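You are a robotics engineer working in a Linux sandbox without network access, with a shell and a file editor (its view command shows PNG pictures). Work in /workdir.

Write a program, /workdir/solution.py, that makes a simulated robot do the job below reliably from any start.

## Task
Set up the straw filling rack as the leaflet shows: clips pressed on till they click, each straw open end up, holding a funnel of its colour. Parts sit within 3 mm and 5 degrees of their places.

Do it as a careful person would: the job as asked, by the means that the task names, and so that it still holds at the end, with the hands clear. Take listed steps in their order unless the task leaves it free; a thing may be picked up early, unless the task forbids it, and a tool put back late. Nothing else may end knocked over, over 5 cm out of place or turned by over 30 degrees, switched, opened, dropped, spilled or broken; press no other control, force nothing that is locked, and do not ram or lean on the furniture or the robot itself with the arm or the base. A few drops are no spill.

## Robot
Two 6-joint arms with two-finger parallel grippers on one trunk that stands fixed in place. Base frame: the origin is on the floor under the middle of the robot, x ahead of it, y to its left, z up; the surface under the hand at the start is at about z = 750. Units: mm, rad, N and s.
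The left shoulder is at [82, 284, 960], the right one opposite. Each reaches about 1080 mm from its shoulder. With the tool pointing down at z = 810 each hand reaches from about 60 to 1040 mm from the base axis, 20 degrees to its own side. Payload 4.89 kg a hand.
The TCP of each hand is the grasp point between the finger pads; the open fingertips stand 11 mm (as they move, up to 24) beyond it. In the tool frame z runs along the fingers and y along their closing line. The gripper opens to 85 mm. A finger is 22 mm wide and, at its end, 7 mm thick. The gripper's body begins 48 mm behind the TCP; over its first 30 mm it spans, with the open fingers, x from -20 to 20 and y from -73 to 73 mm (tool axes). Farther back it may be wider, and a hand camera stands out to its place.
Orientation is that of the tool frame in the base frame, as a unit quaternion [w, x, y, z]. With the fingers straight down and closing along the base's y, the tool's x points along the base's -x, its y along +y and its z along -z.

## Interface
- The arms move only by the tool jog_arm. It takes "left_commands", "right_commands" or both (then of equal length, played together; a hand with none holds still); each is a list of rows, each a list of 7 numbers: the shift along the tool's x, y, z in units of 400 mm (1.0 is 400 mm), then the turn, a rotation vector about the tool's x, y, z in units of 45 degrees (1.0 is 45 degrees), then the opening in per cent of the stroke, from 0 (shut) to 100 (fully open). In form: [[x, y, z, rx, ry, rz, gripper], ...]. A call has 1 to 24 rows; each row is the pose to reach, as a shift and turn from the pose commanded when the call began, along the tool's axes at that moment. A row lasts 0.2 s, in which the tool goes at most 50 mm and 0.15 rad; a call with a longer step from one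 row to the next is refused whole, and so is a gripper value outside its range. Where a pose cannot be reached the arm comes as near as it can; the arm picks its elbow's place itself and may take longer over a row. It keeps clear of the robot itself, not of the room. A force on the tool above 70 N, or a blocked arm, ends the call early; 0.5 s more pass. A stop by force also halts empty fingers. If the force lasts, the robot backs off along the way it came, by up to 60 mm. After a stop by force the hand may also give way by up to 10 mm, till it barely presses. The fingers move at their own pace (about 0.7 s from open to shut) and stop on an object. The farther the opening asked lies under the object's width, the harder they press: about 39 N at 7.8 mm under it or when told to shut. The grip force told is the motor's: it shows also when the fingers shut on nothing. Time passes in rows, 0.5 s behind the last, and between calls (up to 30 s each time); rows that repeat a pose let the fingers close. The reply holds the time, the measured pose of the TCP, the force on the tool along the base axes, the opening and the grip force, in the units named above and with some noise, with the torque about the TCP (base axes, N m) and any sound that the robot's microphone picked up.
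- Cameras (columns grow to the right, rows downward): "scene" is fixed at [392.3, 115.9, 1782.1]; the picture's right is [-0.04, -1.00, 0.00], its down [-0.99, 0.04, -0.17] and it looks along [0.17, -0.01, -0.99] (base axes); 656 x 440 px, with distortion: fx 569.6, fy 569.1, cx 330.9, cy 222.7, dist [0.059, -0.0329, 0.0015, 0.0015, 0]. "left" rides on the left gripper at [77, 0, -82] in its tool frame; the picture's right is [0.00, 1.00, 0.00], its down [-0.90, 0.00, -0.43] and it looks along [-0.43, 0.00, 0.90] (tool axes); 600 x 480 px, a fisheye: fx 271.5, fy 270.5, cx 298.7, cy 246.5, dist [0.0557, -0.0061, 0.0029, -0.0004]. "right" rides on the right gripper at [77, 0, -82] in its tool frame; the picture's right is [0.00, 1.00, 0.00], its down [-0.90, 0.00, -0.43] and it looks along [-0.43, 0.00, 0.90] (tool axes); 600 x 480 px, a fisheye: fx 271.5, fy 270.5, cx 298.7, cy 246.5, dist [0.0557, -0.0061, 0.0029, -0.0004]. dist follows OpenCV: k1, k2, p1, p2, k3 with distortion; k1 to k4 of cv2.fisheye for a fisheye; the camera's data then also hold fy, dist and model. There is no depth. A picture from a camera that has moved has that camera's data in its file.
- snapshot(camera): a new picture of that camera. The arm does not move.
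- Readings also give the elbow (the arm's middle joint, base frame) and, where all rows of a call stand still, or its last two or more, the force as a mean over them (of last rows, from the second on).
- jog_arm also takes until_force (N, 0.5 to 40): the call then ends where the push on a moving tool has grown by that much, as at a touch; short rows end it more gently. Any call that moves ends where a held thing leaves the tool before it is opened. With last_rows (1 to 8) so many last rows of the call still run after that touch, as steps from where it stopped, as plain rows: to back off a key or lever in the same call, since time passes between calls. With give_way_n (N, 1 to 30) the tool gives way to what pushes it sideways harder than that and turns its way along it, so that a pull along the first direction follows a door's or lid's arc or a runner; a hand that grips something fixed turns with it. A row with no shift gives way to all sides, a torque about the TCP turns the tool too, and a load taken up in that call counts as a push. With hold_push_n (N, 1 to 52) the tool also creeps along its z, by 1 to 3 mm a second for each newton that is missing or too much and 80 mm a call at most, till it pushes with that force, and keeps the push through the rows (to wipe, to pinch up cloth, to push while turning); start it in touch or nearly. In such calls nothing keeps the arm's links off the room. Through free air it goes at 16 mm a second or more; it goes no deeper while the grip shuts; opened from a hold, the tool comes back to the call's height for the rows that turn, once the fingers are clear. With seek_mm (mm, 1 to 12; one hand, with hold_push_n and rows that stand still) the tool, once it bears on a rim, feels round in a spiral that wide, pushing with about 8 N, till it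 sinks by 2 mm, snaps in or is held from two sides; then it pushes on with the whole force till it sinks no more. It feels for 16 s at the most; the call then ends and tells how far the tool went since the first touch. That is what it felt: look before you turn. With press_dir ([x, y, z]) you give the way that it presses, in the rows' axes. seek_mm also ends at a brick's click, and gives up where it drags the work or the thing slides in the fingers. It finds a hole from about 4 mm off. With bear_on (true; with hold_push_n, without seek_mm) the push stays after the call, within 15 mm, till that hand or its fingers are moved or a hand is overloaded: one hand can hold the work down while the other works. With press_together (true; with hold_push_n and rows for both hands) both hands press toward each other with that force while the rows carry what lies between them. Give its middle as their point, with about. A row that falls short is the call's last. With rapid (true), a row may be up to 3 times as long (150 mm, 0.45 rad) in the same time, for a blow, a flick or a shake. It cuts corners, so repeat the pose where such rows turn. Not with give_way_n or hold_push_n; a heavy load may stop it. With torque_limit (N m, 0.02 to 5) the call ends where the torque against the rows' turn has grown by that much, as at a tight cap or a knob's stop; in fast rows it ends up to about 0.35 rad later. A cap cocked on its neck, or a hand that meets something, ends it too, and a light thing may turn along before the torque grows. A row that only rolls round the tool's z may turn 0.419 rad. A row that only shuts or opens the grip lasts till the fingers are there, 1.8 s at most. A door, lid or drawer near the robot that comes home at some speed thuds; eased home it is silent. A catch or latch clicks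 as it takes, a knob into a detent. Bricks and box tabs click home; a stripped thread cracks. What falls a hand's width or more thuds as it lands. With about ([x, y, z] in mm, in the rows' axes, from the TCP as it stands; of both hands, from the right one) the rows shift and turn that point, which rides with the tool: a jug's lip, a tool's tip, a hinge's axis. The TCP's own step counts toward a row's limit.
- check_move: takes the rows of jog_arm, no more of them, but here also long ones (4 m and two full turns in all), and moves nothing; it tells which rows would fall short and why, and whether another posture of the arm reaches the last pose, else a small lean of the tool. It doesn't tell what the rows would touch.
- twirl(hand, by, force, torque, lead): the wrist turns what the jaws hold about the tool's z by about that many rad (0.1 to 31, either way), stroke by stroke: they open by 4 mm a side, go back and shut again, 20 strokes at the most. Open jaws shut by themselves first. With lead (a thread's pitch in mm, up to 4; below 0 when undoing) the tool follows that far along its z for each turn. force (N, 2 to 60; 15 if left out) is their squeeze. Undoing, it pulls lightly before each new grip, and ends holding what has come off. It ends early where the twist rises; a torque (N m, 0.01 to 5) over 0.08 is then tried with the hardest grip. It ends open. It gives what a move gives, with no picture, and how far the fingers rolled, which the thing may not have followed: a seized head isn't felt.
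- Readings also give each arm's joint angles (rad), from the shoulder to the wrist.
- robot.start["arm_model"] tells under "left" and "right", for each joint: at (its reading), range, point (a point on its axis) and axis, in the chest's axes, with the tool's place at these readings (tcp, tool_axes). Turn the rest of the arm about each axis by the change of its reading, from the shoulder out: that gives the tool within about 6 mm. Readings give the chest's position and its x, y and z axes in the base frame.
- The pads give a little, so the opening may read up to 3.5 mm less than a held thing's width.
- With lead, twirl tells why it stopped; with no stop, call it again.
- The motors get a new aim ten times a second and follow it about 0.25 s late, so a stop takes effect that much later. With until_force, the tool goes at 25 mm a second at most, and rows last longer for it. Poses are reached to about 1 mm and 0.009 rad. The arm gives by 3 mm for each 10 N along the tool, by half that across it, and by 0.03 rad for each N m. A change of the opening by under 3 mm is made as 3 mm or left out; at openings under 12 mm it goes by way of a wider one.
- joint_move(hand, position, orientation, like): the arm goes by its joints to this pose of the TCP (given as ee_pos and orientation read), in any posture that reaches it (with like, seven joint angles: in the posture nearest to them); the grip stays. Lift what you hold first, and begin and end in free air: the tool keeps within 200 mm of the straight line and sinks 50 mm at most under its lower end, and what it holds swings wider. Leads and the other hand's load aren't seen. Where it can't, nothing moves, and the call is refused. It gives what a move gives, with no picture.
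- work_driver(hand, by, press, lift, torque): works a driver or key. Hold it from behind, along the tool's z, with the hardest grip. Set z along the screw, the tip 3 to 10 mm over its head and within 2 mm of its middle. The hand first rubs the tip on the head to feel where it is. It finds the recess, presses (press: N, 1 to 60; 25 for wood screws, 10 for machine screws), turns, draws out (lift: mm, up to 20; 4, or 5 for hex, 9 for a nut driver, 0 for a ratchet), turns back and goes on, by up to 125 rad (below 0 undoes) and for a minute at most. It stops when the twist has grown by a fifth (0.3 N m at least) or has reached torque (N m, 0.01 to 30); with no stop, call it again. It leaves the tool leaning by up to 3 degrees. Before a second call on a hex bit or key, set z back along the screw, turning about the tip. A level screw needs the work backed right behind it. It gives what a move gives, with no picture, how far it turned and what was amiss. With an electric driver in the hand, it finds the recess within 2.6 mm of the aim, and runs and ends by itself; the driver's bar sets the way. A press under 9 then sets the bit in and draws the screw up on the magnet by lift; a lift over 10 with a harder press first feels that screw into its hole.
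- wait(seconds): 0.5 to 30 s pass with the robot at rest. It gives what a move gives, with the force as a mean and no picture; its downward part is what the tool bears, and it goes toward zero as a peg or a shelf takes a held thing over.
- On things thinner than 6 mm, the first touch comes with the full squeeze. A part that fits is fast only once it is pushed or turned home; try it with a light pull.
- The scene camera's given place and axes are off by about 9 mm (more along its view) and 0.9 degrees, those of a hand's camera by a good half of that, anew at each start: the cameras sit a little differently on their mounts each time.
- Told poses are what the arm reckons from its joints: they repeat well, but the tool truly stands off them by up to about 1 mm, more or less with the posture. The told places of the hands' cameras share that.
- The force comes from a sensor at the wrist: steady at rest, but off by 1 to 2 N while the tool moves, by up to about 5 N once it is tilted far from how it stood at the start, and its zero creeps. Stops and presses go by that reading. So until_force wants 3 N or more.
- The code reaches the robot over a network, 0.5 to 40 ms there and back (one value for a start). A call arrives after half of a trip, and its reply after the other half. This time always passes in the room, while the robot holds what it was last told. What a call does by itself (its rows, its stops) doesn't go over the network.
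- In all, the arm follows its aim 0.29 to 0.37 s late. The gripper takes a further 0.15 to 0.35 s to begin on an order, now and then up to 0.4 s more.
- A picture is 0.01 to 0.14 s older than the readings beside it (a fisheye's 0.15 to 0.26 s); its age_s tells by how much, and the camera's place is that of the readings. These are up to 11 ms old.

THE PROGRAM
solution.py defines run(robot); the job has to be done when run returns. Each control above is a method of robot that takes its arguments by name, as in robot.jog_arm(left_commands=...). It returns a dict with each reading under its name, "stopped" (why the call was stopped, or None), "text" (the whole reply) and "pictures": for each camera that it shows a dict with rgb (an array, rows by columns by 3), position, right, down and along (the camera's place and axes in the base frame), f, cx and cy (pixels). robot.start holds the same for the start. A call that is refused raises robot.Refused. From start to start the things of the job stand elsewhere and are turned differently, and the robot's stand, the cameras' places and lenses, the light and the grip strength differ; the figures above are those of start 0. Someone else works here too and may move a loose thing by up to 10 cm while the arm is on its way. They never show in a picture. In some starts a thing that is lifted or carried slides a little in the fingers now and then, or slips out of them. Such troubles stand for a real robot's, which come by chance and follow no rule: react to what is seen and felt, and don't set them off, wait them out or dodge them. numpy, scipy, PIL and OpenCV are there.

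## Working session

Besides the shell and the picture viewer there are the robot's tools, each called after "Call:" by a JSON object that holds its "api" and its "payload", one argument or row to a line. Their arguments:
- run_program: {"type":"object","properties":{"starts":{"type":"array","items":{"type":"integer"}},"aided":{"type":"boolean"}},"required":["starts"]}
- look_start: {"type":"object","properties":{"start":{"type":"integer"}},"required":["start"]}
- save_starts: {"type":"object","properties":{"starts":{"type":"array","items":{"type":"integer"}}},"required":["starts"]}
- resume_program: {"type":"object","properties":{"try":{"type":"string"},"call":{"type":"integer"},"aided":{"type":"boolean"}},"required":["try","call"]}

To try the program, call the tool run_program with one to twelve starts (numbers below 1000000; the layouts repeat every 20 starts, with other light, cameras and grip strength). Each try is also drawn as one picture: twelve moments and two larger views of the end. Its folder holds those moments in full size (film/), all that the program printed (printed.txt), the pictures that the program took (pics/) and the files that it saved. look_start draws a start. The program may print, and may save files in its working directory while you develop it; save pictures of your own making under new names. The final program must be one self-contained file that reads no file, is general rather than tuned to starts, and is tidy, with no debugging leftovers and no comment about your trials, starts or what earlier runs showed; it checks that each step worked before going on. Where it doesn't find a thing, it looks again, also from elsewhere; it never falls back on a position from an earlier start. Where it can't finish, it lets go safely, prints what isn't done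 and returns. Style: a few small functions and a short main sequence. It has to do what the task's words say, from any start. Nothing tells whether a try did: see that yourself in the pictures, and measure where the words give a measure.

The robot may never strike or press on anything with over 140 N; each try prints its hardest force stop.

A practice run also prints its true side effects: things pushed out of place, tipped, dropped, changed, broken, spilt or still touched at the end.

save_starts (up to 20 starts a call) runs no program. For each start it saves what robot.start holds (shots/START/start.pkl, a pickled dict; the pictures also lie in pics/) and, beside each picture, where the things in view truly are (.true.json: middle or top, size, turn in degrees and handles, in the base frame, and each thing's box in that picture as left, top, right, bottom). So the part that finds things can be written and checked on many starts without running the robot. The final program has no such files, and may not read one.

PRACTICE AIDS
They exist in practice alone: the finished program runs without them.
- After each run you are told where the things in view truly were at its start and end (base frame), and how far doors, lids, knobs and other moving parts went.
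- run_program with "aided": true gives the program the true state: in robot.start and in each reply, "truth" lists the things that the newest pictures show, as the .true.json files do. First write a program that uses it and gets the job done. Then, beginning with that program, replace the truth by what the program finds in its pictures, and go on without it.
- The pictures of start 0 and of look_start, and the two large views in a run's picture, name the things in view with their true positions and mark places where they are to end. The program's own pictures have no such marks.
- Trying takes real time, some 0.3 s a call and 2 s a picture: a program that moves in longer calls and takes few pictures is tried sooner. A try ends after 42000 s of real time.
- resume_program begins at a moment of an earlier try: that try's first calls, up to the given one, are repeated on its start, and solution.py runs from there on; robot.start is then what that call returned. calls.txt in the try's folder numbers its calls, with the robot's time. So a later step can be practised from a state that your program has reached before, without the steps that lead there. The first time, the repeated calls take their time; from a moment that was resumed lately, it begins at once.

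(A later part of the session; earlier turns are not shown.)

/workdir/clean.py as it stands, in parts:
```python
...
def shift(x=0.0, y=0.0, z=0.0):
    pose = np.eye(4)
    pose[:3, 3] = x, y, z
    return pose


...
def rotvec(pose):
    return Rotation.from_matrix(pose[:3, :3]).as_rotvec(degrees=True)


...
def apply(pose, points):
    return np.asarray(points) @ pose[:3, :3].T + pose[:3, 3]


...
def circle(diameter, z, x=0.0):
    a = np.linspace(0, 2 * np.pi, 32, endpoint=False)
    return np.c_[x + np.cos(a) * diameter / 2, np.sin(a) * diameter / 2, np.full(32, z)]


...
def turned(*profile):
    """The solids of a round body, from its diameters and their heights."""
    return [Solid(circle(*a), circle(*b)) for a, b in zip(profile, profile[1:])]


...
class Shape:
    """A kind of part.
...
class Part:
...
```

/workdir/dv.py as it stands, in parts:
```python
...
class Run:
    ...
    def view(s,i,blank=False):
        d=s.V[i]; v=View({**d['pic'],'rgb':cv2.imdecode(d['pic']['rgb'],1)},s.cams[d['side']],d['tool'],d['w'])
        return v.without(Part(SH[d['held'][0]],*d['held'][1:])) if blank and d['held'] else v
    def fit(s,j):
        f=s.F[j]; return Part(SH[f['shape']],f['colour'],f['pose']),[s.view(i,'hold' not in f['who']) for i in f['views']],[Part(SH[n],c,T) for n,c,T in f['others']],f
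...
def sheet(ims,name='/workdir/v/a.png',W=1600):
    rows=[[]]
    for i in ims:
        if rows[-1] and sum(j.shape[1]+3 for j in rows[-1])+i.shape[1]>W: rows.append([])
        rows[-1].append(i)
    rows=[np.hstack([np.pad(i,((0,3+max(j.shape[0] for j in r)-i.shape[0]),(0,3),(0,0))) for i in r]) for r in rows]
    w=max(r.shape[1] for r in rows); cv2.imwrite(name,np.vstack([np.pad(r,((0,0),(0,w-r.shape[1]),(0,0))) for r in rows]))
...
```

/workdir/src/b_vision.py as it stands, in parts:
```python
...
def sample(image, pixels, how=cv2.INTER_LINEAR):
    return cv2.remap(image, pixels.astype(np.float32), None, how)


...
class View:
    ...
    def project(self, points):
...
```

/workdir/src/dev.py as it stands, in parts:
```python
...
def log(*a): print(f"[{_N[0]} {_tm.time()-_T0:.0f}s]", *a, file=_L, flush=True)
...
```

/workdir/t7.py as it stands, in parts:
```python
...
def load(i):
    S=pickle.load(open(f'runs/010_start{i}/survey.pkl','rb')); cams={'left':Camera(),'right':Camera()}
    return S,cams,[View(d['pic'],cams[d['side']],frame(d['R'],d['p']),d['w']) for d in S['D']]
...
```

```bash
cd /workdir && cat src/e_job.py src/dev.py; cat lg.py dv.py
```

```text
# ---------------------------------------------------------------- picking and placing

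@dataclass
class Plan:
    """Which arm takes which part, by what grip, and how it is spun about its axis at both ends."""
    cost: float
    arm: Arm
    part: Part
    width: float
    grip: np.ndarray
    pick_spin: np.ndarray
    place_spin: np.ndarray


def grips(shape):
    """The ways to hold shape, best first: cost, width and the tool's pose in the part's frame."""
    ways = []
    for rank, (closing, width, pinches, depths) in enumerate(shape.grips):
        for pinch, depth, lean in product(pinches, depths, np.arange(-72, 73, 12)):
            tool = shift(*pinch) @ frame(np.c_[np.cross(closing, -Z), closing, -Z], 0 * Z) @ turn(y=lean)
            cost = 0.3 * rank + abs(pinch[0]) / 100 + (depths[0] - depth) / 5 + abs(lean) / 30 + 0.1 * (lean > 0)
            ways.append((cost, width, tool @ shift(z=depth - fingertip(width))))
    return sorted(ways, key=lambda way: way[0])


def best_spin(arm, shape, pose, grip, width, rise, obstacles):
    """The least cost of having the hand at a part with this pose, and the spin that gives it."""
    body, best = gripper_points(round(width + FINGER_ROOM)), (np.inf, None)
    for spin in shape.spins:
        tool = pose @ spin @ grip
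        postures = [Posture(arm, p) for p in (tool, shift(z=rise) @ tool)]
        lowest = min(apply(tool, points)[:, 2].min() for points in (body, gripper_points(round(width))))
        if all(p.possible for p in postures) and abs(tool[2, 1]) < 0.5 and lowest > TABLE + 1.5:
            cost = abs(postures[0].roll) / 500 + ramp(postures[1].spare, 200, 0) ** 2 / 2 + 3 * abs(tool[2, 1])
            if cost < best[0]:
                gap = min(clearance(arm, tool @ shift(z=-back), body, obstacles) for back in (0, 25))
                cost += 3 * ramp(gap, 20, 2) ** 2 + 20 * (gap < 2)
                best = min(best, (cost, spin), key=lambda option: option[0])
    return best


def choose(bench, parts, goal):
    """The best plan for bringing one of parts to the pose goal."""
    plans = []
    for part in parts:
        shape, obstacles = part.shape, bench.obstacles(part)
        for (cost, width, grip), arm in product(grips(shape), bench.arms):
            if any(plan.cost < cost for plan in plans):
                break
            pick, pick_spin = best_spin(arm, shape, part.pose, grip, width, 45, obstacles)
            if pick < np.inf:
                place, place_spin = best_spin(arm, shape, goal, grip, width, shape.travel + 25, obstacles)
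                plans.append(Plan(cost + pick + place, arm, part, width, grip, pick_spin, place_spin))
    return min((plan for plan in plans if plan.cost < 20), key=lambda plan: plan.cost, default=None)


def pick(bench, plan):
    """Measures the part from close by, grips it and lifts it."""
    arm, part = plan.arm, plan.part
    part.pose = part.pose @ plan.pick_spin
    tool = part.pose @ plan.grip
    views = bench.study(arm, tool, [apply(tool, 15 * Z)])
    if measure(part, views, bench.parts) < 0.4:
        raise Mishap(f"the {part.shape.name} is not where it was")
    arm.set_opening(plan.width + FINGER_ROOM)
    bench.travel(arm, arm.in_reach(part.pose @ plan.grip @ shift(z=-45)))
    views.append(arm.look())
    measure(part, views, bench.parts)
    if fit(part, views[-1:], (0.2, 0.2, 0.05, 0.01, 0.01, 0.2), bench.parts) < 0.35:
        raise Mishap(f"the {part.shape.name} has been moved")
    tool = part.pose @ plan.grip
    arm.move(tool @ shift(z=-28))
    if arm.creep(arm.line(arm.aim, tool, 2.5)) and norm(arm.pose[:3, 3] - tool[:3, 3]) > 3:
        raise Mishap(f"the fingers met something on the way to the {part.shape.name}")
    arm.set_opening(plan.width - (2.5 if part.shape.round else 8))
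    if arm.squeeze < 4 or abs(arm.opening - plan.width) > 4:
        raise Mishap(f"the fingers missed the {part.shape.name}")
    hold = inv(arm.pose) @ part.pose
    arm.held, arm.hold = part, between_pads(hold, plan.grip)
    way = part.pose[:3, 2] if part.pose[2, 2] > 0.98 else UP
    arm.move(shift(*40 * way) @ arm.aim, step=8)


def between_pads(hold, grip):
    """The part's pose in the tool's frame once the pads have centred it and laid it flat."""
    error = hold @ grip
    return shift(error[0, 3], 0, error[2, 3]) @ turn(y=rotvec(error)[1]) @ inv(grip)


def measure_hold(arm):
    """Sees how the part sits in the fingers now."""
    part, view = arm.held, arm.look()
    starts = [(part.pose, slack) for slack in ((0.4, 0.3, 0.15, 0.15, 0.3, 0.2), (4, 0.3, 4, 0.5, 6, 0.5))]
    share = best_fit(part, [view], starts, pivot=arm.pose @ shift(z=15))
    if share < 0.4:
        raise Mishap(f"the {part.shape.name} has shifted in the fingers")
    arm.hold = inv(arm.pose) @ part.pose
    return view


def measure_seat(bench, arm, step, tool):
    """Measures the rack around step's place with this arm's camera; gives the views taken."""
    seat, bearers = bench.seat(step)
    views = bench.study(arm, tool, apply(seat, step.shape.feet + Z * step.shape.travel))
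    if not bench.track_base(views):
        raise Mishap("the rack is not where it was")
    for part in bearers:
        if fit(part, views, (1, 1, 0.5, 1, 1, 1), bench.rack, reaches=(8, 4, 2.5, 1.5)) < 0.35:
            raise Mishap(f"the {part.shape.name} is not where it was put")
    return views


def slide_in(arm, shape, seat):
    """Lowers the held part from over its seat, slowly where it may catch; gives the height left."""
    heights = [shape.travel + 3.0]
    while heights[-1] > -3:
        heights.append(heights[-1] - (0.8 if any(-3 < heights[-1] - h < 6 for h in (0, 14, shape.travel)) else 3.5))
    tools = [seat @ shift(z=h) @ inv(arm.hold) for h in heights]
    arm.settle(tools[0], apply(arm.hold, shape.feet))
    arm.creep(tools[1:])
    return (inv(seat) @ arm.held.pose)[2, 3]


def insert(bench, plan, step):
    """Brings the held part over its place and slides it in, feeling around if it catches."""
    arm, shape = plan.arm, step.shape
    measure_hold(arm)
    measure_seat(bench, arm, step, bench.seat(step)[0] @ plan.place_spin @ inv(arm.hold))
    seat = bench.seat(step)[0] @ plan.place_spin
    bench.travel(arm, seat @ shift(z=shape.travel + 12) @ inv(arm.hold))
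    for attempt in range(14):
        measure_hold(arm)
        aside = turn(z=137.5 * attempt)[:2, 0] * 0.55 * np.sqrt(attempt)
        arm.move(seat @ shift(*aside, shape.travel + 8) @ inv(arm.hold), step=8)
        if slide_in(arm, shape, seat @ shift(*aside)) < (9 if shape is CLIP else 3):
            return
        arm.move(seat @ shift(*aside, shape.travel + 8) @ inv(arm.hold), step=8)
    raise Mishap(f"the {step} does not go into its place")


def press_home(arm):
    """Pushes the held clip down till it clicks, and eases off again; tells whether it clicked."""
    idle = arm.force[2]
    for force in (15, 25, 35, 44, 52, 52):
        arm.follow([arm.aim] * 10, hold_push_n=force, press_dir=(-arm.aim[2, :3]).tolist())
        clicked = "snap" in arm.text or "click" in arm.text
        if clicked:
            break
    for _ in range(8):
        if arm.force[2] > idle + 1.5:
            arm.follow([shift(z=0.6 + (arm.force[2] - idle) / 3) @ arm.aim] * 3)
    return clicked


def let_go(arm):
    """Opens the fingers and draws them back."""
    arm.held = None
    arm.set_opening(arm.opening + FINGER_ROOM)
    arm.move(arm.in_reach(arm.aim @ shift(z=-40)), step=10)


def misplacement(bench, step, part):
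    """How far part is from its place on the base: mm and degrees."""
    error = inv(bench.base.pose @ shift(step.x, 0, step.z)) @ part.pose
    askew = 0 if step.shape.round else angle(abs(error[:3, 0]), X)
    return norm(apply(error, step.shape.middle) - step.shape.middle), max(angle(error[:3, 2], Z), askew)


def mount(bench, step):
    """Fetches step's part, puts it in its place and checks that it sits there."""
    parts = [p for p in bench.loose if p.shape is step.shape and p.colour == step.colour]
    plan = choose(bench, parts, bench.seat(step)[0])
    if not plan:
        raise Mishap(f"no {step} is in sight and in reach")
    arm, part = plan.arm, plan.part
    pick(bench, plan)
    insert(bench, plan, step)
    if step.shape is CLIP:
        press_home(arm)
    let_go(arm)
    bench.loose.remove(part)
    bench.mounted[step] = part
    views = measure_seat(bench, arm, step, arm.aim)
    share = fit(part, views, (1, 1, 1, 3, 3, 3), bench.rack, reaches=(8, 4, 2.5, 1.5))
    off, askew = misplacement(bench, step, part)
    if share < 0.4 or off > 3 or askew > 5:
        print(f"the {step} does not sit right")


def run(robot):
    bench = Bench(robot)
    bench.take_stock(bench.calibrate())
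    for step in LEAFLET:
        mount(bench, step)
    for arm in bench.arms:
        bench.travel(arm, arm.home)


# ================= development instrumentation =================
import pickle as _pk, time as _tm, traceback as _tb, sys as _sys
np.set_printoptions(precision=2, suppress=True, linewidth=200)
_L = open("log.txt", "w"); _V = []; _F = []; _N = [0]; _T0 = _tm.time(); _B = []; _TR = [None]
def log(*a): print(f"[{_N[0]} {_tm.time()-_T0:.0f}s]", *a, file=_L, flush=True)
def desc(p): return f"{p.colour} {p.shape.name} {p.middle.round(2)} yaw {np.degrees(np.arctan2(p.pose[1,0],p.pose[0,0])):.2f} tilt {angle(p.pose[:3,2],UP):.2f}"
def six(T): return np.r_[T[:3,3], rotvec(T)]
class _Robot:
    def __init__(s, r): s.r = r; s.start = r.start; s.Refused = r.Refused
    def __getattr__(s, n):
        def call(**k):
            _N[0] += 1
            r = getattr(s.r, n)(**k)
            if r.get("truth"): _TR[0] = r["truth"]
            if n != "snapshot":
                side = "left" if "left_commands" in k else "right"
                extra = [l for l in r["text"].split("\n") if not l.startswith(("left", "right", "time", "chest")) and l.strip()]
                if len(k) > 1 or r["stopped"] or extra: log("  jog", side, {a: b for a, b in k.items() if "commands" not in a and a != "press_dir"}, "t", r["time"], r[side+"_ee_pos"], "F", r[side+"_ft_force"], "M", r[side+"_torque"], "w", r[side+"_grip_width"], r[side+"_gripper_force"], " / ".join(extra)[:330])
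            return r
        return call
_look = Arm.look
def look(self):
    v = _look(self); v.lens["n"] = len(_V); _V.append(dict(pic=v.lens, side=self.side, tool=v.tool, w=v.opening, call=_N[0], truth=_TR[0], held=self.held and (self.held.shape.name, self.held.colour, self.held.pose))); return v
Arm.look = look
_fit = fit
_best_fit = best_fit
def best_fit(part, views, starts, others=(), **k): return fit(part, views, starts, others, _f=_best_fit, **k)
def fit(part, views, slack, others=(), *a, _f=_fit, **k):
    fr = _sys._getframe(1 if _f is _fit else 2); who = fr.f_code.co_name; before = part.pose
    if who == 'measure': who = fr.f_back.f_code.co_name
    r = _f(part, views, slack, others, *a, **k); part.share = r
    if who not in ("find", "best_fit"):
        piv = k.get("pivot"); piv = shift(*apply(before, part.shape.middle)) if piv is None else piv
        log(f" fit#{len(_F)}", who, [v.lens["n"] for v in views], f"{r:.2f}", desc(part), "d", six(inv(piv) @ part.pose @ inv(before) @ piv))
        _F.append(dict(shape=part.shape.name, colour=part.colour, before=before, pose=part.pose, views=[v.lens["n"] for v in views], slack=slack, k={a: b for a, b in k.items() if a != "camera"}, others=[(o.shape.name, o.colour, o.pose) for o in others if o is not part], who=who))
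    return r
def _wrap(name, after):
    f = globals()[name]
    def g(*a, **k):
        r = f(*a, **k); after(r, *a); return r
    globals()[name] = g
_wrap("choose", lambda p, *a: log("PLAN", p and f"{p.arm.side} {desc(p.part)} cost {p.cost:.2f} w {p.width} grip {p.grip[:3,3]} lean {np.degrees(np.arcsin(p.grip[2,0])):.0f}"))
_wrap("slide_in", lambda h, arm, *a: log("SLIDE left", round(h, 2)))
_wrap("misplacement", lambda r, b, s, p: log("PLACED", s, s.x, np.round(r, 2), six(inv(b.base.pose @ shift(s.x, 0, s.z)) @ p.pose)[:3]))
_stock = Bench.take_stock
def take_stock(self, views):
    _stock(self, views)
    for p in self.parts: log("STOCK", desc(p), round(getattr(p, "share", 0), 2))
Bench.take_stock = take_stock
_binit = Bench.__init__
def binit(self, r): _binit(self, r); _B.append(self)
Bench.__init__ = binit
_minit = Mishap.__init__
def minit(self, *a): _minit(self, *a); log("MISHAP", *a)
Mishap.__init__ = minit
_run = run
def run(robot):
    try: _run(_Robot(robot))
    except Exception: log(_tb.format_exc()); print(_tb.format_exc().splitlines()[-1])
    log("END")
    for v in _V: v["pic"] = {**v["pic"], "rgb": cv2.imencode(".png", v["pic"]["rgb"])[1]}
    _pk.dump(dict(V=_V, F=_F, cams={a.side: (a.camera.error, a.camera.wood) for a in _B[0].arms}, clutter=_B[0].clutter.astype(np.float32)), open("dev.pkl", "wb"))
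import sys,re,glob
d=sorted(glob.glob(f'runs/{int(sys.argv[1].split("_")[0]):03d}_start{sys.argv[1].split("_")[1] if "_" in sys.argv[1] else "*"}'))
a,b=(list(map(int,sys.argv[2].split('-')))+[10**9])[:2] if len(sys.argv)>2 else (0,10**9)
pat=sys.argv[3] if len(sys.argv)>3 else '.'
for dd in d:
  if len(d)>1: print('==',dd)
  for l in open(dd+'/log.txt'):
    m=re.match(r'\[(\d+) \d+s\]',l)
    if not m or not a<=int(m[1])<=b or not re.search(pat,l): continue
    l=re.sub(r'(left|right) joints allow.*?\]( / )?','',l.strip())
    if re.search(r'jog \w+ \{\} .* w [\d.]+ [\d.]+ *$',l): continue
    l=re.sub(r'stopped in row (\d+) \(\w+ hand\): the force on the tool changed by as much as was asked.*?(/|$)',r'TOUCH\1 ',l)
    l=re.sub(r' M \[.*?\]','',l); l=re.sub(r' t [\d.]+','',l); l=re.sub(r' \d+s\]',']',l,count=1)
    l=l.replace("'until_force': ",'u').replace('white ','').replace('measure_','').replace(', ',',').replace('jog left','L').replace('jog right','R')
    print(re.sub(r' +',' ',l).replace('[ ','[')[:330])
import pickle,sys,glob
exec(''.join(open(f'/workdir/src/{n}.py').read() for n in ('a_shapes','b_vision','c_arm','d_bench','e_job')))
np.set_printoptions(precision=2,suppress=True,linewidth=170)
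SH={s.name:s for s in (BASE,BAR,PLATE,UPRIGHT,CLIP,STRAW,FUNNEL)}
class Run:
    def __init__(s,name):
        n,_,st=name.partition('_'); s.dir=glob.glob(f'/workdir/runs/{int(n):03d}_start{st or "*"}')[0]
        s.D=pickle.load(open(s.dir+'/dev.pkl','rb')); s.cams={}; s.F=s.D['F']; s.V=s.D['V']
        for k,(e,w) in s.D['cams'].items(): c=s.cams[k]=Camera(); c.error,c.wood=e,w
    def view(s,i,blank=False):
        d=s.V[i]; v=View({**d['pic'],'rgb':cv2.imdecode(d['pic']['rgb'],1)},s.cams[d['side']],d['tool'],d['w'])
        return v.without(Part(SH[d['held'][0]],*d['held'][1:])) if blank and d['held'] else v
    def fit(s,j):
        f=s.F[j]; return Part(SH[f['shape']],f['colour'],f['pose']),[s.view(i,'hold' not in f['who']) for i in f['views']],[Part(SH[n],c,T) for n,c,T in f['others']],f
def desc(p): return f"{p.colour} {p.shape.name} {p.middle.round(2)} yaw {np.degrees(np.arctan2(p.pose[1,0],p.pose[0,0])):.2f} tilt {angle(p.pose[:3,2],UP):.2f}"
def draw(view,parts,others=(),s=3,crop=True,pad=20,marks=True):
    im=cv2.resize(view.lens['rgb'][...,::-1],None,fx=s,fy=s,interpolation=cv2.INTER_CUBIC); U=[]
    cs,_=cv2.findContours(cv2.resize(view.clear,None,fx=s,fy=s).round().astype(np.uint8),cv2.RETR_LIST,1)
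    if marks: cv2.drawContours(im,cs,-1,(255,255,0),1)
    for p in parts:
        o=[x for x in others if x is not p]
        u=view.project(visible_edges(p,view,o)[0]); U.append(view.project(apply(p.pose,p.shape.skin[::9])))
        for col,uu in (((255,0,255),u),((0,255,0),find_edges(p,view,o,1.5)[2])) if marks else ():
            for a in uu: cv2.circle(im,tuple(((a+.5)*s-.5).round().astype(int).tolist()),1,col,-1)
    if crop:
        U=np.concatenate(U); a=(np.clip(U.min(0)-pad,0,[560,440])*s).astype(int); b=(np.clip(U.max(0)+pad,40,600)*s).astype(int); im=im[a[1]:b[1],a[0]:b[0]]
    return np.ascontiguousarray(im[::-1,::-1])
def sheet(ims,name='/workdir/v/a.png',W=1600):
    rows=[[]]
    for i in ims:
        if rows[-1] and sum(j.shape[1]+3 for j in rows[-1])+i.shape[1]>W: rows.append([])
        rows[-1].append(i)
    rows=[np.hstack([np.pad(i,((0,3+max(j.shape[0] for j in r)-i.shape[0]),(0,3),(0,0))) for i in r]) for r in rows]
    w=max(r.shape[1] for r in rows); cv2.imwrite(name,np.vstack([np.pad(r,((0,0),(0,w-r.shape[1]),(0,0))) for r in rows]))
if __name__=='__main__':
    R=Run(sys.argv[1]); sc=float(sys.argv[2]); ims=[]
    for a in sys.argv[3:]:
        if a[0]=='v': ims.append(draw(R.view(int(a[1:])),[],s=sc,crop=False,marks=False)); continue
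        p,vs,o,f=R.fit(int(a.strip('r'))); ims+=[draw(v,[p],o,s=sc,marks='r' not in a) for v in vs]
    sheet(ims)
```

```bash
cd /workdir && cat t15.py; cat t14.py; cat t7.py; ls runs; python3 lg.py 15_1 0 'PLAN|PLACED|SLIDE|MISHAP'
```

```text
from dims import *
def six(T): return np.r_[T[:3,3], rotvec(T)]
R=Run(sys.argv[1]); ims=[]
for j,f in enumerate(R.F):
    if f['who']=='pick': new=0
    if 'hold' in f['who'] and f['shape'] in sys.argv[2]:
        p,vs,o,f=R.fit(j); v=vs[0]
        if new==0: hold=inv(v.tool)@f['before']
        new+=1
        if new>2: continue
        out=[]
        for sl in ((0.4, 0.3, 0.15, 0.15, 0.3, 0.2),(4,.3,4,.5,6,.5)):
            p.pose=v.tool@hold; piv=v.tool@shift(z=15); r=fit(p,vs,sl,pivot=piv,reaches=(9,5,2.5,1.5))
            h=inv(v.tool)@p.pose
            out.append(f"{r:.2f} foot {(h-hold)[:3,3]} rot {rotvec(h@inv(hold))}")
        print(j,p.colour[0],*out); ims.append(draw(v,[p],s=3,pad=8))
sheet(ims)
from dims import *
from collections import defaultdict
G=defaultdict(list); S=defaultdict(list)
for name in sys.argv[1:]:
  R=Run(name)
  for j,f in enumerate(R.F):
    if f['shape'] in('straw','funnel') and not (f['who']=='pick' and len(f['views'])<3):
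        p,vs,o,f=R.fit(j)
        if 'hold' in f['who']: p.pose=f['before']
        r=fit(p,vs,(.5,.5,.3,.3,.3,.01),o); S[p.shape.name,f['who']].append(r)
        for v in vs:
            pt,n,fo,N=find_edges(p,v,o,2.5)[:4]
            if not len(pt): continue
            e=dot(fo-v.project(pt),n)*norm(pt-v.pose[:3,3],axis=1)/275; q=apply(inv(p.pose),pt)
            for a,b in zip(q,e): G[p.shape.name,(('mouth' if np.hypot(*a[:2])<p.shape.corners[:,0].max()-.3 else 'rim') if a[2]>p.shape.height-.1 else 'foot' if a[2]<.1 else 'side')].append(b)
for k,v in sorted(G.items()): print(k,len(v),np.percentile(v,[10,25,50,75,90]))
for k,v in S.items(): print(k,len(v),np.percentile(v,[0,50,100]))
import pickle,sys,time,json
exec(open('src/a_shapes.py').read()+open('src/b_vision.py').read())
np.set_printoptions(precision=2,suppress=True,linewidth=170)
def load(i):
    S=pickle.load(open(f'runs/010_start{i}/survey.pkl','rb')); cams={'left':Camera(),'right':Camera()}
    return S,cams,[View(d['pic'],cams[d['side']],frame(d['R'],d['p']),d['w']) for d in S['D']]
def draw(view,parts,others=(),s=3,crop=True,pad=25):
    im=cv2.resize(view.lens['rgb'][...,::-1],None,fx=s,fy=s,interpolation=cv2.INTER_CUBIC); U=[]
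    cs,_=cv2.findContours(cv2.resize(view.clear,None,fx=s,fy=s).round().astype(np.uint8),cv2.RETR_LIST,1); cv2.drawContours(im,cs,-1,(255,255,0),1)
    for p in parts:
        o=[x for x in others if x is not p]
        u=view.project(visible_edges(p,view,o)[0]); U.append(view.project(apply(p.pose,p.shape.corners)))
        for col,uu in (((255,0,255),u),((0,255,0),find_edges(p,view,o,1.5)[2])):
            for a in uu: cv2.circle(im,tuple(((a+.5)*s-.5).round().astype(int).tolist()),1,col,-1)
    if crop:
        U=np.concatenate(U); a=(np.clip(U.min(0)-pad,0,[560,440])*s).astype(int); b=(np.clip(U.max(0)+pad,40,600)*s).astype(int); im=im[a[1]:b[1],a[0]:b[0]]
    return np.ascontiguousarray(im[::-1,::-1])
def sheet(ims,name,W=1700):
    rows=[[]]
    for i in ims:
        if rows[-1] and sum(j.shape[1]+3 for j in rows[-1])+i.shape[1]>W: rows.append([])
        rows[-1].append(i)
    rows=[np.hstack([np.pad(i,((0,3+max(j.shape[0] for j in r)-i.shape[0]),(0,3),(0,0))) for i in r]) for r in rows]
    w=max(r.shape[1] for r in rows); cv2.imwrite(name,np.vstack([np.pad(r,((0,0),(0,w-r.shape[1]),(0,0))) for r in rows]))
def desc(p): return f"{p.colour} {p.shape.name} {p.middle.round(1)} yaw {np.degrees(np.arctan2(p.pose[1,0],p.pose[0,0])):.1f} tilt {angle(p.pose[:3,2],UP):.1f}"
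if __name__=='__main__':
  _fit=fit; log=[]
  def fit(p,*a,**k):
    r=_fit(p,*a,**k); p.share=r; log.append(p); return r
  for i in map(int,sys.argv[1:]):
    t=time.time(); S,cams,V=load(i); print('=====',i,time.time()-t)
    sv=Survey([v for v,d in zip(V,S['D']) if d['name']=='survey'])
    g=[x[1] for x in sv.guesses(BASE,sv.presence('white'),np.eye(4),3)]
    for c in cams.values():
        b=Part(BASE,'white',g[0]); m=b.middle; b.pose=shift(m[0],m[1],TABLE)@turn(z=np.degrees(np.arctan2(g[0][1,0],g[0][0,0])))
        r=fit(b,[v for v in V if v.camera is c],(10,10,1,.1,.1,5),reaches=(14,8,4,2.5,1.5),camera=c); print(desc(b),round(r,2),c.error[:3,3],rotvec(c.error))
    for v in V: v.mask_gripper(); v.colours=v.sort_colours()
    sv=Survey(V); parts=[b]
    for sh,col,n in [(BAR,'blue',1),(PLATE,'white',1),(UPRIGHT,'white',2),(CLIP,'blue',2)]+[(s,c,2) for s in (STRAW,FUNNEL) for c in ('red','yellow','green')]:
        log.clear(); f=sv.find(sh,col,n,parts); parts+=f
        out=[]
        for p in f:
            tr=[np.array(x['centre'])-p.middle for x in S['truth'] if sh.name in x['name']]
            e=min(tr,key=norm).round(1) if tr else None
            out.append(f"{p.share:.2f} {e if e is not None and norm(e)<8 else p.middle.round()} t{angle(p.pose[:3,2],UP):.1f}")
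        rest=[p.share for p in log if not any(overlap(p,q) for q in parts)]
        print(col,sh.name,'MISSING' if len(f)<n else '',' | '.join(out),'next %.2f'%max(rest+[0]))
    print(time.time()-t)
    pickle.dump((sv.heights,[(p.shape.name,p.colour,p.pose) for p in parts],{k:c.error for k,c in cams.items()}),open(f'v/s{i}.pkl','wb'))
002_start6
003_start0
004_start0
005_start0
006_start0
007_start0
008_start0
010_start1
010_start10
010_start11
010_start12
010_start15
010_start18
010_start2
011_start10
012_start0
013_start0
013_start1
014_start1
015_start0
015_start1
[56] PLAN left blue well bar [759.44 128.01 773.36] yaw 92.05 tilt 0.70 cost 3.87 w 32 grip [-30. 0. 32.52] lean 0
[91] SLIDE left -0.39
[101] PLACED blue well bar 0 [0.62 0.89] [0.32 -0. -0.52]
[101] PLAN left upright [800.78 384.95 821.05] yaw 87.03 tilt 0.54 cost 0.54 w 8 grip [0. 0. 120.48] lean 0
[122] SLIDE left 0.09
[128] PLACED upright -132.0 [0.58 0.22] [0.6 -0.15 0.16]
[128] PLAN left upright [797.78 334.75 820.35] yaw -93.67 tilt 0.21 cost 0.26 w 8 grip [0. 0. 120.48] lean 0
[151] SLIDE left -0.17
[157] PLACED upright 132.0 [0.3 0.19] [0.19 0.23 -0.28]
[157] PLAN left guide plate [837.55 130.79 768.32] yaw 92.03 tilt 0.40 cost 3.31 w 44 grip [0. 0. 23.06] lean 0
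[184] SLIDE left -0.79
[194] PLACED guide plate 0 [0.78 0.09] [0.35 -0.68 -0.17]
[194] PLAN left blue clip [758.59 -108.53 759.58] yaw -117.02 tilt 1.66 cost 2.65 w 18.4 grip [0. 0. 33.38] lean 0
[215] SLIDE left 2.05
[225] PLACED blue clip -132.0 [0.63 0.92] [0.26 -0.07 0.49]
[225] PLAN right blue clip [921.14 -183.09 758.52] yaw -137.58 tilt 1.84 cost 4.96 w 18.4 grip [0. 5.07 32.85] lean -12
[252] SLIDE left 10.95
[259] SLIDE left 2.46
[271] PLACED blue clip 132.0 [0.73 1.04] [0.04 -0.37 0.68]
[271] PLAN left red straw [533.66 396.49 833.1 ] yaw -97.90 tilt 0.35 cost 0.66 w 12 grip [0. 0. 147.5] lean 0
[300] SLIDE left -0.0
[306] PLACED red straw -95.0 [1.18 0.23] [0.32 -1.01 0.66]
[306] PLAN left red straw [591.84 382.99 832.86] yaw -91.18 tilt 0.33 cost 2.20 w 12 grip [0. 0. 147.5] lean 0
[333] SLIDE left 1.28
[339] PLACED red straw -57.0 [0.62 0.93] [0.23 1.06 0.52]
[339] PLAN left yellow straw [572.02 417.4 832.64] yaw 89.57 tilt 0.11 cost 0.40 w 12 grip [0. 0. 147.5] lean 0
[368] SLIDE left -0.12
[374] PLACED yellow straw -19.0 [1.19 0.55] [-1.05 -0.4 -0.07]
[374] PLAN left yellow straw [572.68 326.14 832.75] yaw -58.73 tilt 0.16 cost 1.11 w 12 grip [0. 0. 147.5] lean 0
[403] SLIDE left 92.97
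[410] SLIDE left 93.11
[422] SLIDE left 93.12
[436] SLIDE left -0.98
[442] PLACED yellow straw 19.0 [0.94 0.6 ] [-1.17 1.06 -0.03]
[442] PLAN left green straw [611.95 347.72 832.65] yaw -98.48 tilt 0.60 cost 1.12 w 12 grip [0. 0. 147.5] lean 0
[476] SLIDE left 0.33
[482] PLACED green straw 57.0 [1.02 0.08] [-0.9 -0.29 0.4 ]
[482] PLAN left green straw [554.28 360.59 832.81] yaw 88.04 tilt 1.02 cost 2.61 w 12 grip [0. 0. 147.5] lean 0
[509] SLIDE left 91.79
[517] SLIDE left 91.9
[527] SLIDE left -2.4
[533] PLACED green straw 95.0 [1.43 0.09] [-0.79 -1.14 0.52]
[533] PLAN left red funnel [441.07 -92.16 772.25] yaw 109.25 tilt 1.18 cost 0.13 w 32 grip [0. 0. 54.52] lean 0
[549] MISHAP the straw is not where it was put
```

View /workdir/start0/pics/000_scene.png

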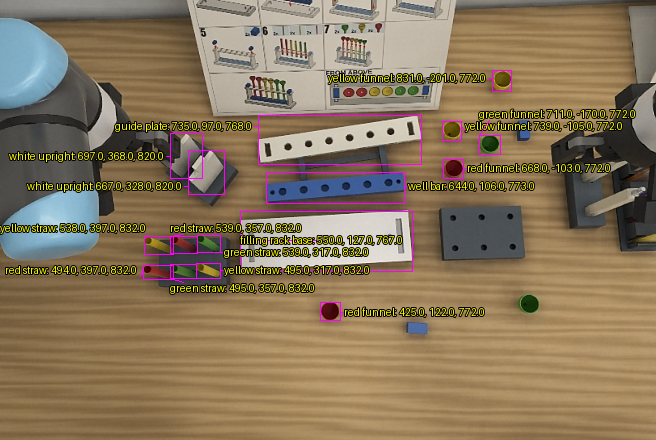

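```bash
cd /workdir && ls shots | tr '\n' ' '; ls shots/0 shots/0/pics; cat > t16.py <<'E'
import json,cv2,numpy as np,glob
from dv import sheet
ims=[]
for s in range(20):
    f=glob.glob(f'shots/{s}/pics/*scene.true.json')[0]; T=json.load(open(f)); T=T if isinstance(T,list) else T['things'] if 'things' in T else T
    im=cv2.imread(f.replace('.true.json','.png'))
    B=np.array([t['box'] for t in T if 'straw' in t['name'] and 'rack' not in t['name']])
    a=np.maximum(B[:,:2].min(0)-6,0).astype(int); b=(B[:,2:].max(0)+6).astype(int)
    c=cv2.resize(im[a[1]:b[1],a[0]:b[0]],None,fx=3,fy=3,interpolation=cv2.INTER_CUBIC); cv2.putText(c,str(s),(3,15),0,.6,(255,255,255),2); ims.append(c)
sheet(ims)
E
python3 t16.py
```

```text
0 1 10 11 12 13 14 15 16 17 18 19 2 3 4 5 6 7 8 9 shots/0:
pics
start.pkl

shots/0/pics:
000_left.json
000_left.png
000_left.true.json
000_right.json
000_right.png
000_right.true.json
000_scene.json
000_scene.png
000_scene.true.jsonTraceback (most recent call last):
  File "/workdir/t16.py", line 7, in <module>
    B=np.array([t['box'] for t in T if 'straw' in t['name'] and 'rack' not in t['name']])
                ~^^^^^^^
KeyError: 'box'
```

View /workdir/v/a.png

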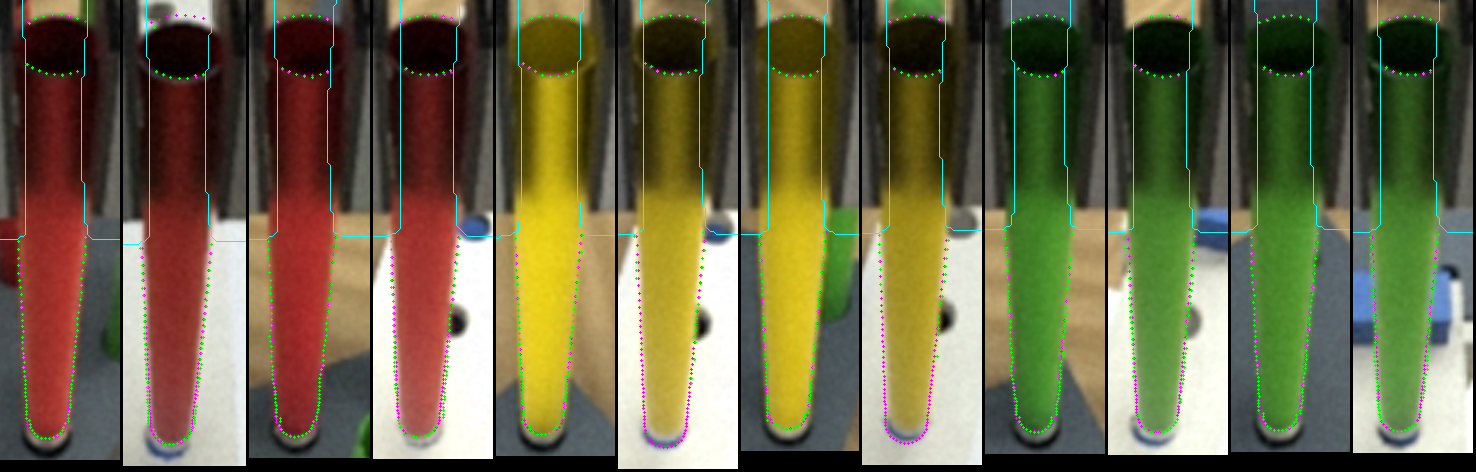

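```bash
cd /workdir && python3 -c "
import json;T=json.load(open('shots/0/pics/000_scene.true.json'));print([t for t in T if 'straw' in t['name']][0])"; K=$(python3 -c "
import json;T=json.load(open('shots/0/pics/000_scene.true.json'));print([k for k in T[0] if 'box' in k][0])"); sed -i "s/t\['box'\]/t['$K']/" t16.py; python3 t16.py
```

```text
Traceback (most recent call last):
  File "<string>", line 2, in <module>
    import json;T=json.load(open('shots/0/pics/000_scene.true.json'));print([t for t in T if 'straw' in t['name']][0])
                                                                                                        ~^^^^^^^^
TypeError: string indices must be integers, not 'str'
Traceback (most recent call last):
  File "<string>", line 2, in <module>
    import json;T=json.load(open('shots/0/pics/000_scene.true.json'));print([k for k in T[0] if 'box' in k][0])
                                                                                        ~^^^
KeyError: 0
Traceback (most recent call last):
  File "/workdir/t16.py", line 7, in <module>
    B=np.array([t[''] for t in T if 'straw' in t['name'] and 'rack' not in t['name']])
                ~^^^^
KeyError: ''
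```

```bash
cd /workdir && python3 -c "
import json;T=json.load(open('shots/0/pics/000_scene.true.json'));print(T.keys());print([t for t in T['things'] if 'straw' in t['name']][0]); print({k:v for k,v in T.items() if k!='things'})"
```

```text
dict_keys(['time_s', 'things'])
{'name': 'red straw', 'centre': [539.0, 357.0, 832.0], 'size': [12.0, 12.0, 150.0], 'yaw': -90.0, 'tilt': 0, 'foot_top_z': [757.0, 907.0], 'box': [170, 236, 197, 253]}
{'time_s': 0.0}
```

```bash
cd /workdir && sed -i "s/t\[''\] for t in T if/t['box'] for t in T if 'box' in t and/" t16.py && sed -i "s/^    a=np.max/    print(s,[(t['name'][:12],t['tilt']) for t in T if t.get('tilt',0)>3],len(B))\n    if not len(B): continue\n    a=np.max/" t16.py; python3 t16.py
```

```text
0 [] 6
1 [] 3
2 [] 6
3 [] 6
4 [] 6
5 [] 6
6 [] 6
7 [] 6
8 [('red funnel', 70)] 6
9 [] 6
10 [('yellow funne', 70)] 6
11 [] 6
12 [('well bar', 6)] 6
13 [] 6
14 [] 6
15 [('green funnel', 70)] 5
16 [] 6
17 [] 6
18 [] 6
19 [] 6
```

View /workdir/v/a.png

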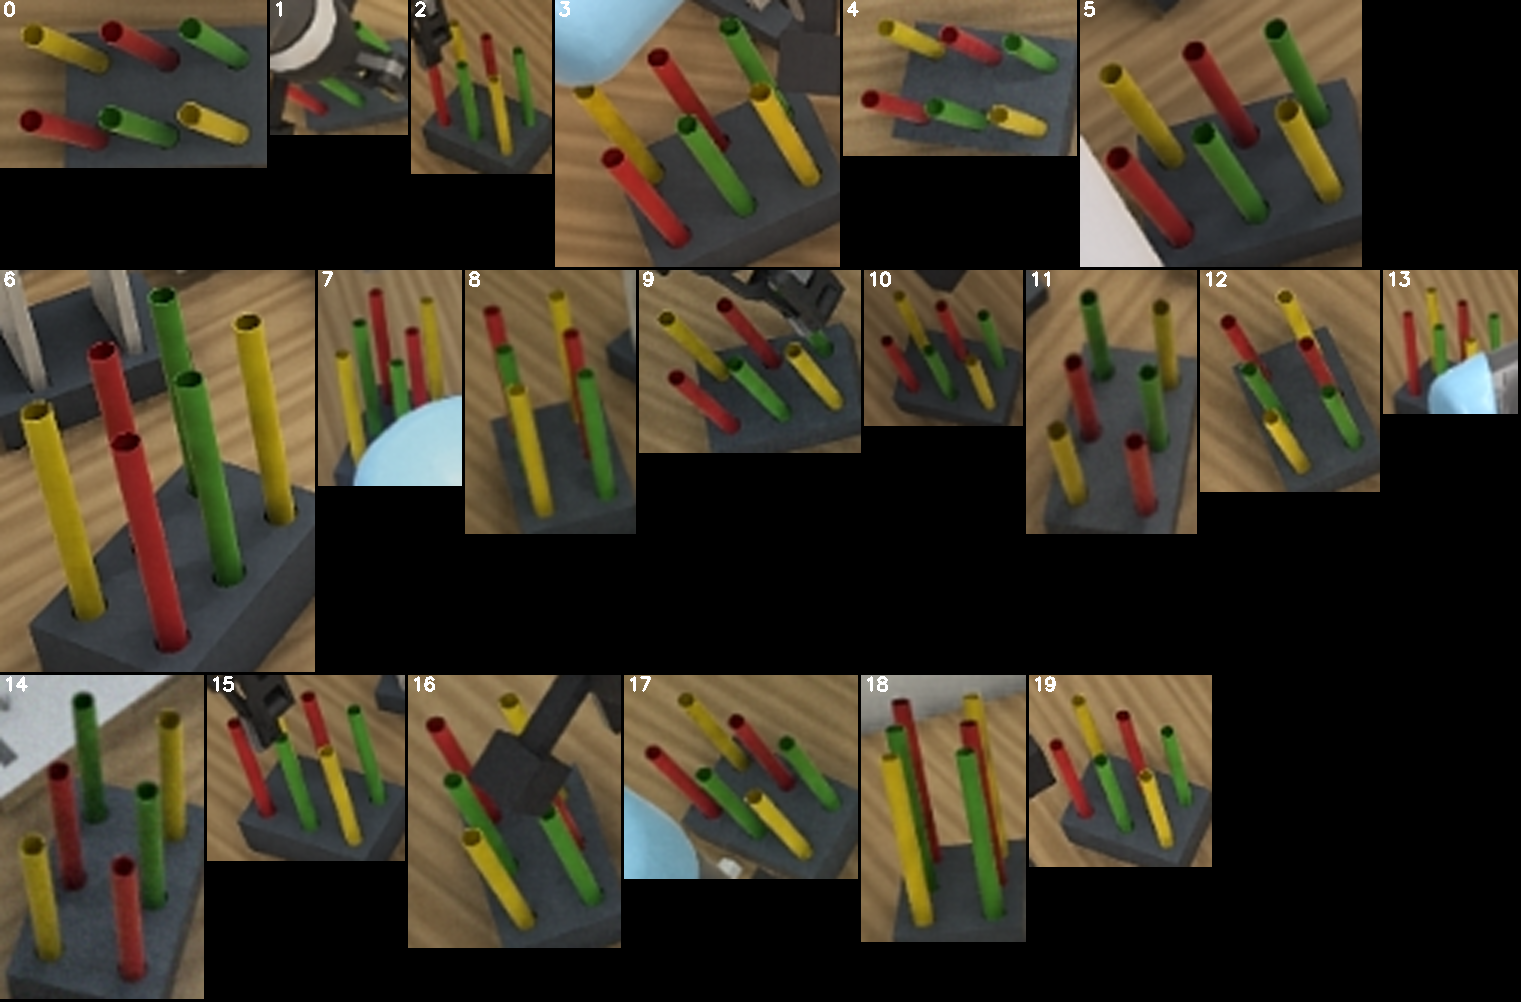

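```bash
cd /workdir && cat dims.py | head -30; cat > t17.py <<'E'
from dv import *
R=Run('15_1'); cases=[]
for j,f in enumerate(R.F):
    if f['who']=='pick': new=0
    if 'hold' in f['who'] and f['shape']=='straw':
        if new==0: hold=inv(R.V[f['views'][0]]['tool'])@f['before']
        new+=1
        if new<=2:
            p,vs,o,f=R.fit(j); cases.append((p,vs,hold,new))
# colours along the straw
for p,vs,hold,new in cases:
    v=vs[0]; log=np.log(cv2.GaussianBlur(v.rgb,(0,0),.7)+4)-v.camera.wood
    pts=apply(v.tool@hold,[(0,0,z) for z in (5,40,100)]); q=sample(log,v.project(pts)[None])[0]
    print(p.colour,new,[(round(float(a[0]-a[1]),2),round(float(a[2]-a[1]),2)) for a in q])
for prof in (((12,0),),((10,0),(12,1)),((9,0),(12,3)),((8,0),(12,2)),((8,0),(12,4)),((6,0),(12,3)),((6,0),(12,6)),((3,0),(8.5,1.8),(11,3.7),(12,6))):
    sh=Shape('straw',turned(*prof,(12,150)),[circle(10.4,150)]); out=[]
    for p,vs,hold,new in cases:
        if new>1: continue
        v=vs[0]; q=Part(sh,p.colour,v.tool@hold); r=fit(q,vs,(4,.3,4,.5,6,.5),pivot=v.tool@shift(z=15),reaches=(9,5,2.5,1.5)); h=inv(v.tool)@q.pose
        out.append([r,*(h-hold)[:3,3],rotvec(h@inv(hold))[1]])
    print(prof,np.mean(out,0),np.std(out,0))
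E
python3 t17.py
```

```text
from dv import *
def score(part,views,slack,others=(),**k):
    fit(part,views,slack,others,reaches=(3,2,1.5),**k); c=0;n=0
    for v in views:
        pt,nn,f,N=find_edges(part,v,others,2); e=dot(f-v.project(pt),nn) if len(pt) else np.zeros(0)
        c+=(1/(1+(e/.4)**2)).sum(); n+=N
    return c/n
def tune(make,x0,cases,steps=(.6,.3,.15)):
    x=np.array(x0,float)
    def f(x):
        sh=make(*x); return np.mean([score(Part(sh,col,T),vs,sl,o) for col,T,vs,sl,o in cases])
    best=f(x)
    for s in steps:
        for rep in range(3):
            ch=False
            for i in range(len(x)):
                for d in (s,-s):
                    y=x.copy(); y[i]+=d; v=f(y)
                    if v>best: best,x,ch=v,y,True; break
            if not ch: break
        print(x,round(best,3))
    return x
if __name__=='__main__':
    R=Run('12'); p,vs,o,f=R.fit(40); T=level([*p.middle[:2],750.2],p.pose[:3,0])
    h,hv,_,_=R.fit(49)
    cases=[('blue',T,vs,(2,2,.2,.01,.01,2),[]),('blue',level(h.pose[:3,3],h.pose[:3,0]),hv,(2,2,2,.3,.3,2),[])]
    tune(lambda a,b,c:Shape('clip',[block(a,b,0,c)]),[18.4,34.4,17],cases)
    cases=[]
    for j in (12,18,26,20):
        p,vs,o,f=R.fit(j); cases.append(('white',p.pose,vs,(1,1,1,.3,.3,1),[q for q in o if q.shape is UPRIGHT]))
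red 1 [(0.92, 0.24), (0.96, 0.27), (1.03, 0.24)]
red 2 [(0.53, 0.31), (0.76, 0.29), (0.99, 0.23)]
red 1 [(0.95, 0.39), (1.05, 0.37), (1.09, 0.28)]
red 2 [(0.49, 0.27), (0.63, 0.23), (0.95, 0.22)]
yellow 1 [(-0.05, -1.18), (-0.04, -1.38), (-0.04, -1.61)]
yellow 2 [(-0.04, -0.44), (-0.03, -0.67), (-0.04, -1.16)]
yellow 1 [(-0.03, -1.26), (-0.02, -1.41), (-0.03, -1.47)]
yellow 2 [(-0.05, -0.44), (-0.04, -0.7), (-0.03, -1.18)]
green 1 [(-0.78, -0.54), (-0.81, -0.71), (-0.81, -0.81)]
green 2 [(-0.47, -0.2), (-0.55, -0.37), (-0.69, -0.64)]
green 1 [(-0.73, -0.66), (-0.72, -0.7), (-0.74, -0.78)]
green 2 [(-0.49, -0.23), (-0.61, -0.44), (-0.69, -0.65)]
((12, 0),) [ 0.98 -2.81 -0.16 -1.68 -1.56] [0.01 0.49 0.28 0.6  0.11]
((10, 0), (12, 1)) [ 0.95 -2.54 -0.14 -1.58 -1.43] [0.02 0.47 0.29 0.56 0.11]
((9, 0), (12, 3)) [ 0.95 -1.94 -0.11 -1.49 -1.16] [0.02 0.49 0.29 0.6  0.11]
((8, 0), (12, 2)) [ 0.95 -2.25 -0.12 -1.54 -1.3 ] [0.02 0.48 0.29 0.59 0.11]
((8, 0), (12, 4)) [ 0.96 -1.63 -0.09 -1.45 -1.03] [0.02 0.48 0.29 0.57 0.1 ]
((6, 0), (12, 3)) [ 0.95 -1.94 -0.11 -1.49 -1.16] [0.02 0.49 0.29 0.6  0.11]
((6, 0), (12, 6)) [ 0.95 -1.   -0.06 -1.35 -0.75] [0.02 0.49 0.3  0.59 0.12]
((3, 0), (8.5, 1.8), (11, 3.7), (12, 6)) [ 0.95 -1.09 -0.06 -1.32 -0.77] [0.03 0.51 0.29 0.59 0.12]
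```

```bash
cd /workdir && cat > t18.py <<'E'
from dv import *
R=Run('15_1'); ims=[]
for j,f in enumerate(R.F):
    if f['who']=='pick': new=0
    if 'hold' in f['who'] and f['shape']=='straw':
        if new==0: hold=inv(R.V[f['views'][0]]['tool'])@f['before']
        new+=1
        if new==1:
          for k in (0,1):
            v=R.view(f['views'][0]+k); T=v.tool@hold; c=v.project(apply(T,(0,0,8))).round().astype(int); s=6
            im=cv2.resize(v.lens['rgb'][c[1]-20:c[1]+20,c[0]-20:c[0]+20,::-1],None,fx=s,fy=s,interpolation=cv2.INTER_CUBIC)
            for z in (0,8):
              for a in v.project(apply(T,circle(12,z)[[28,30,0,2,4]])): cv2.circle(im,tuple(((a-c+20+.5)*s-.5).round().astype(int).tolist()),1,(255,0,255),-1)
            ims.append(im[::-1,::-1])
sheet(ims,W=1500)
E
python3 t18.py
```

```text
(no output)
```

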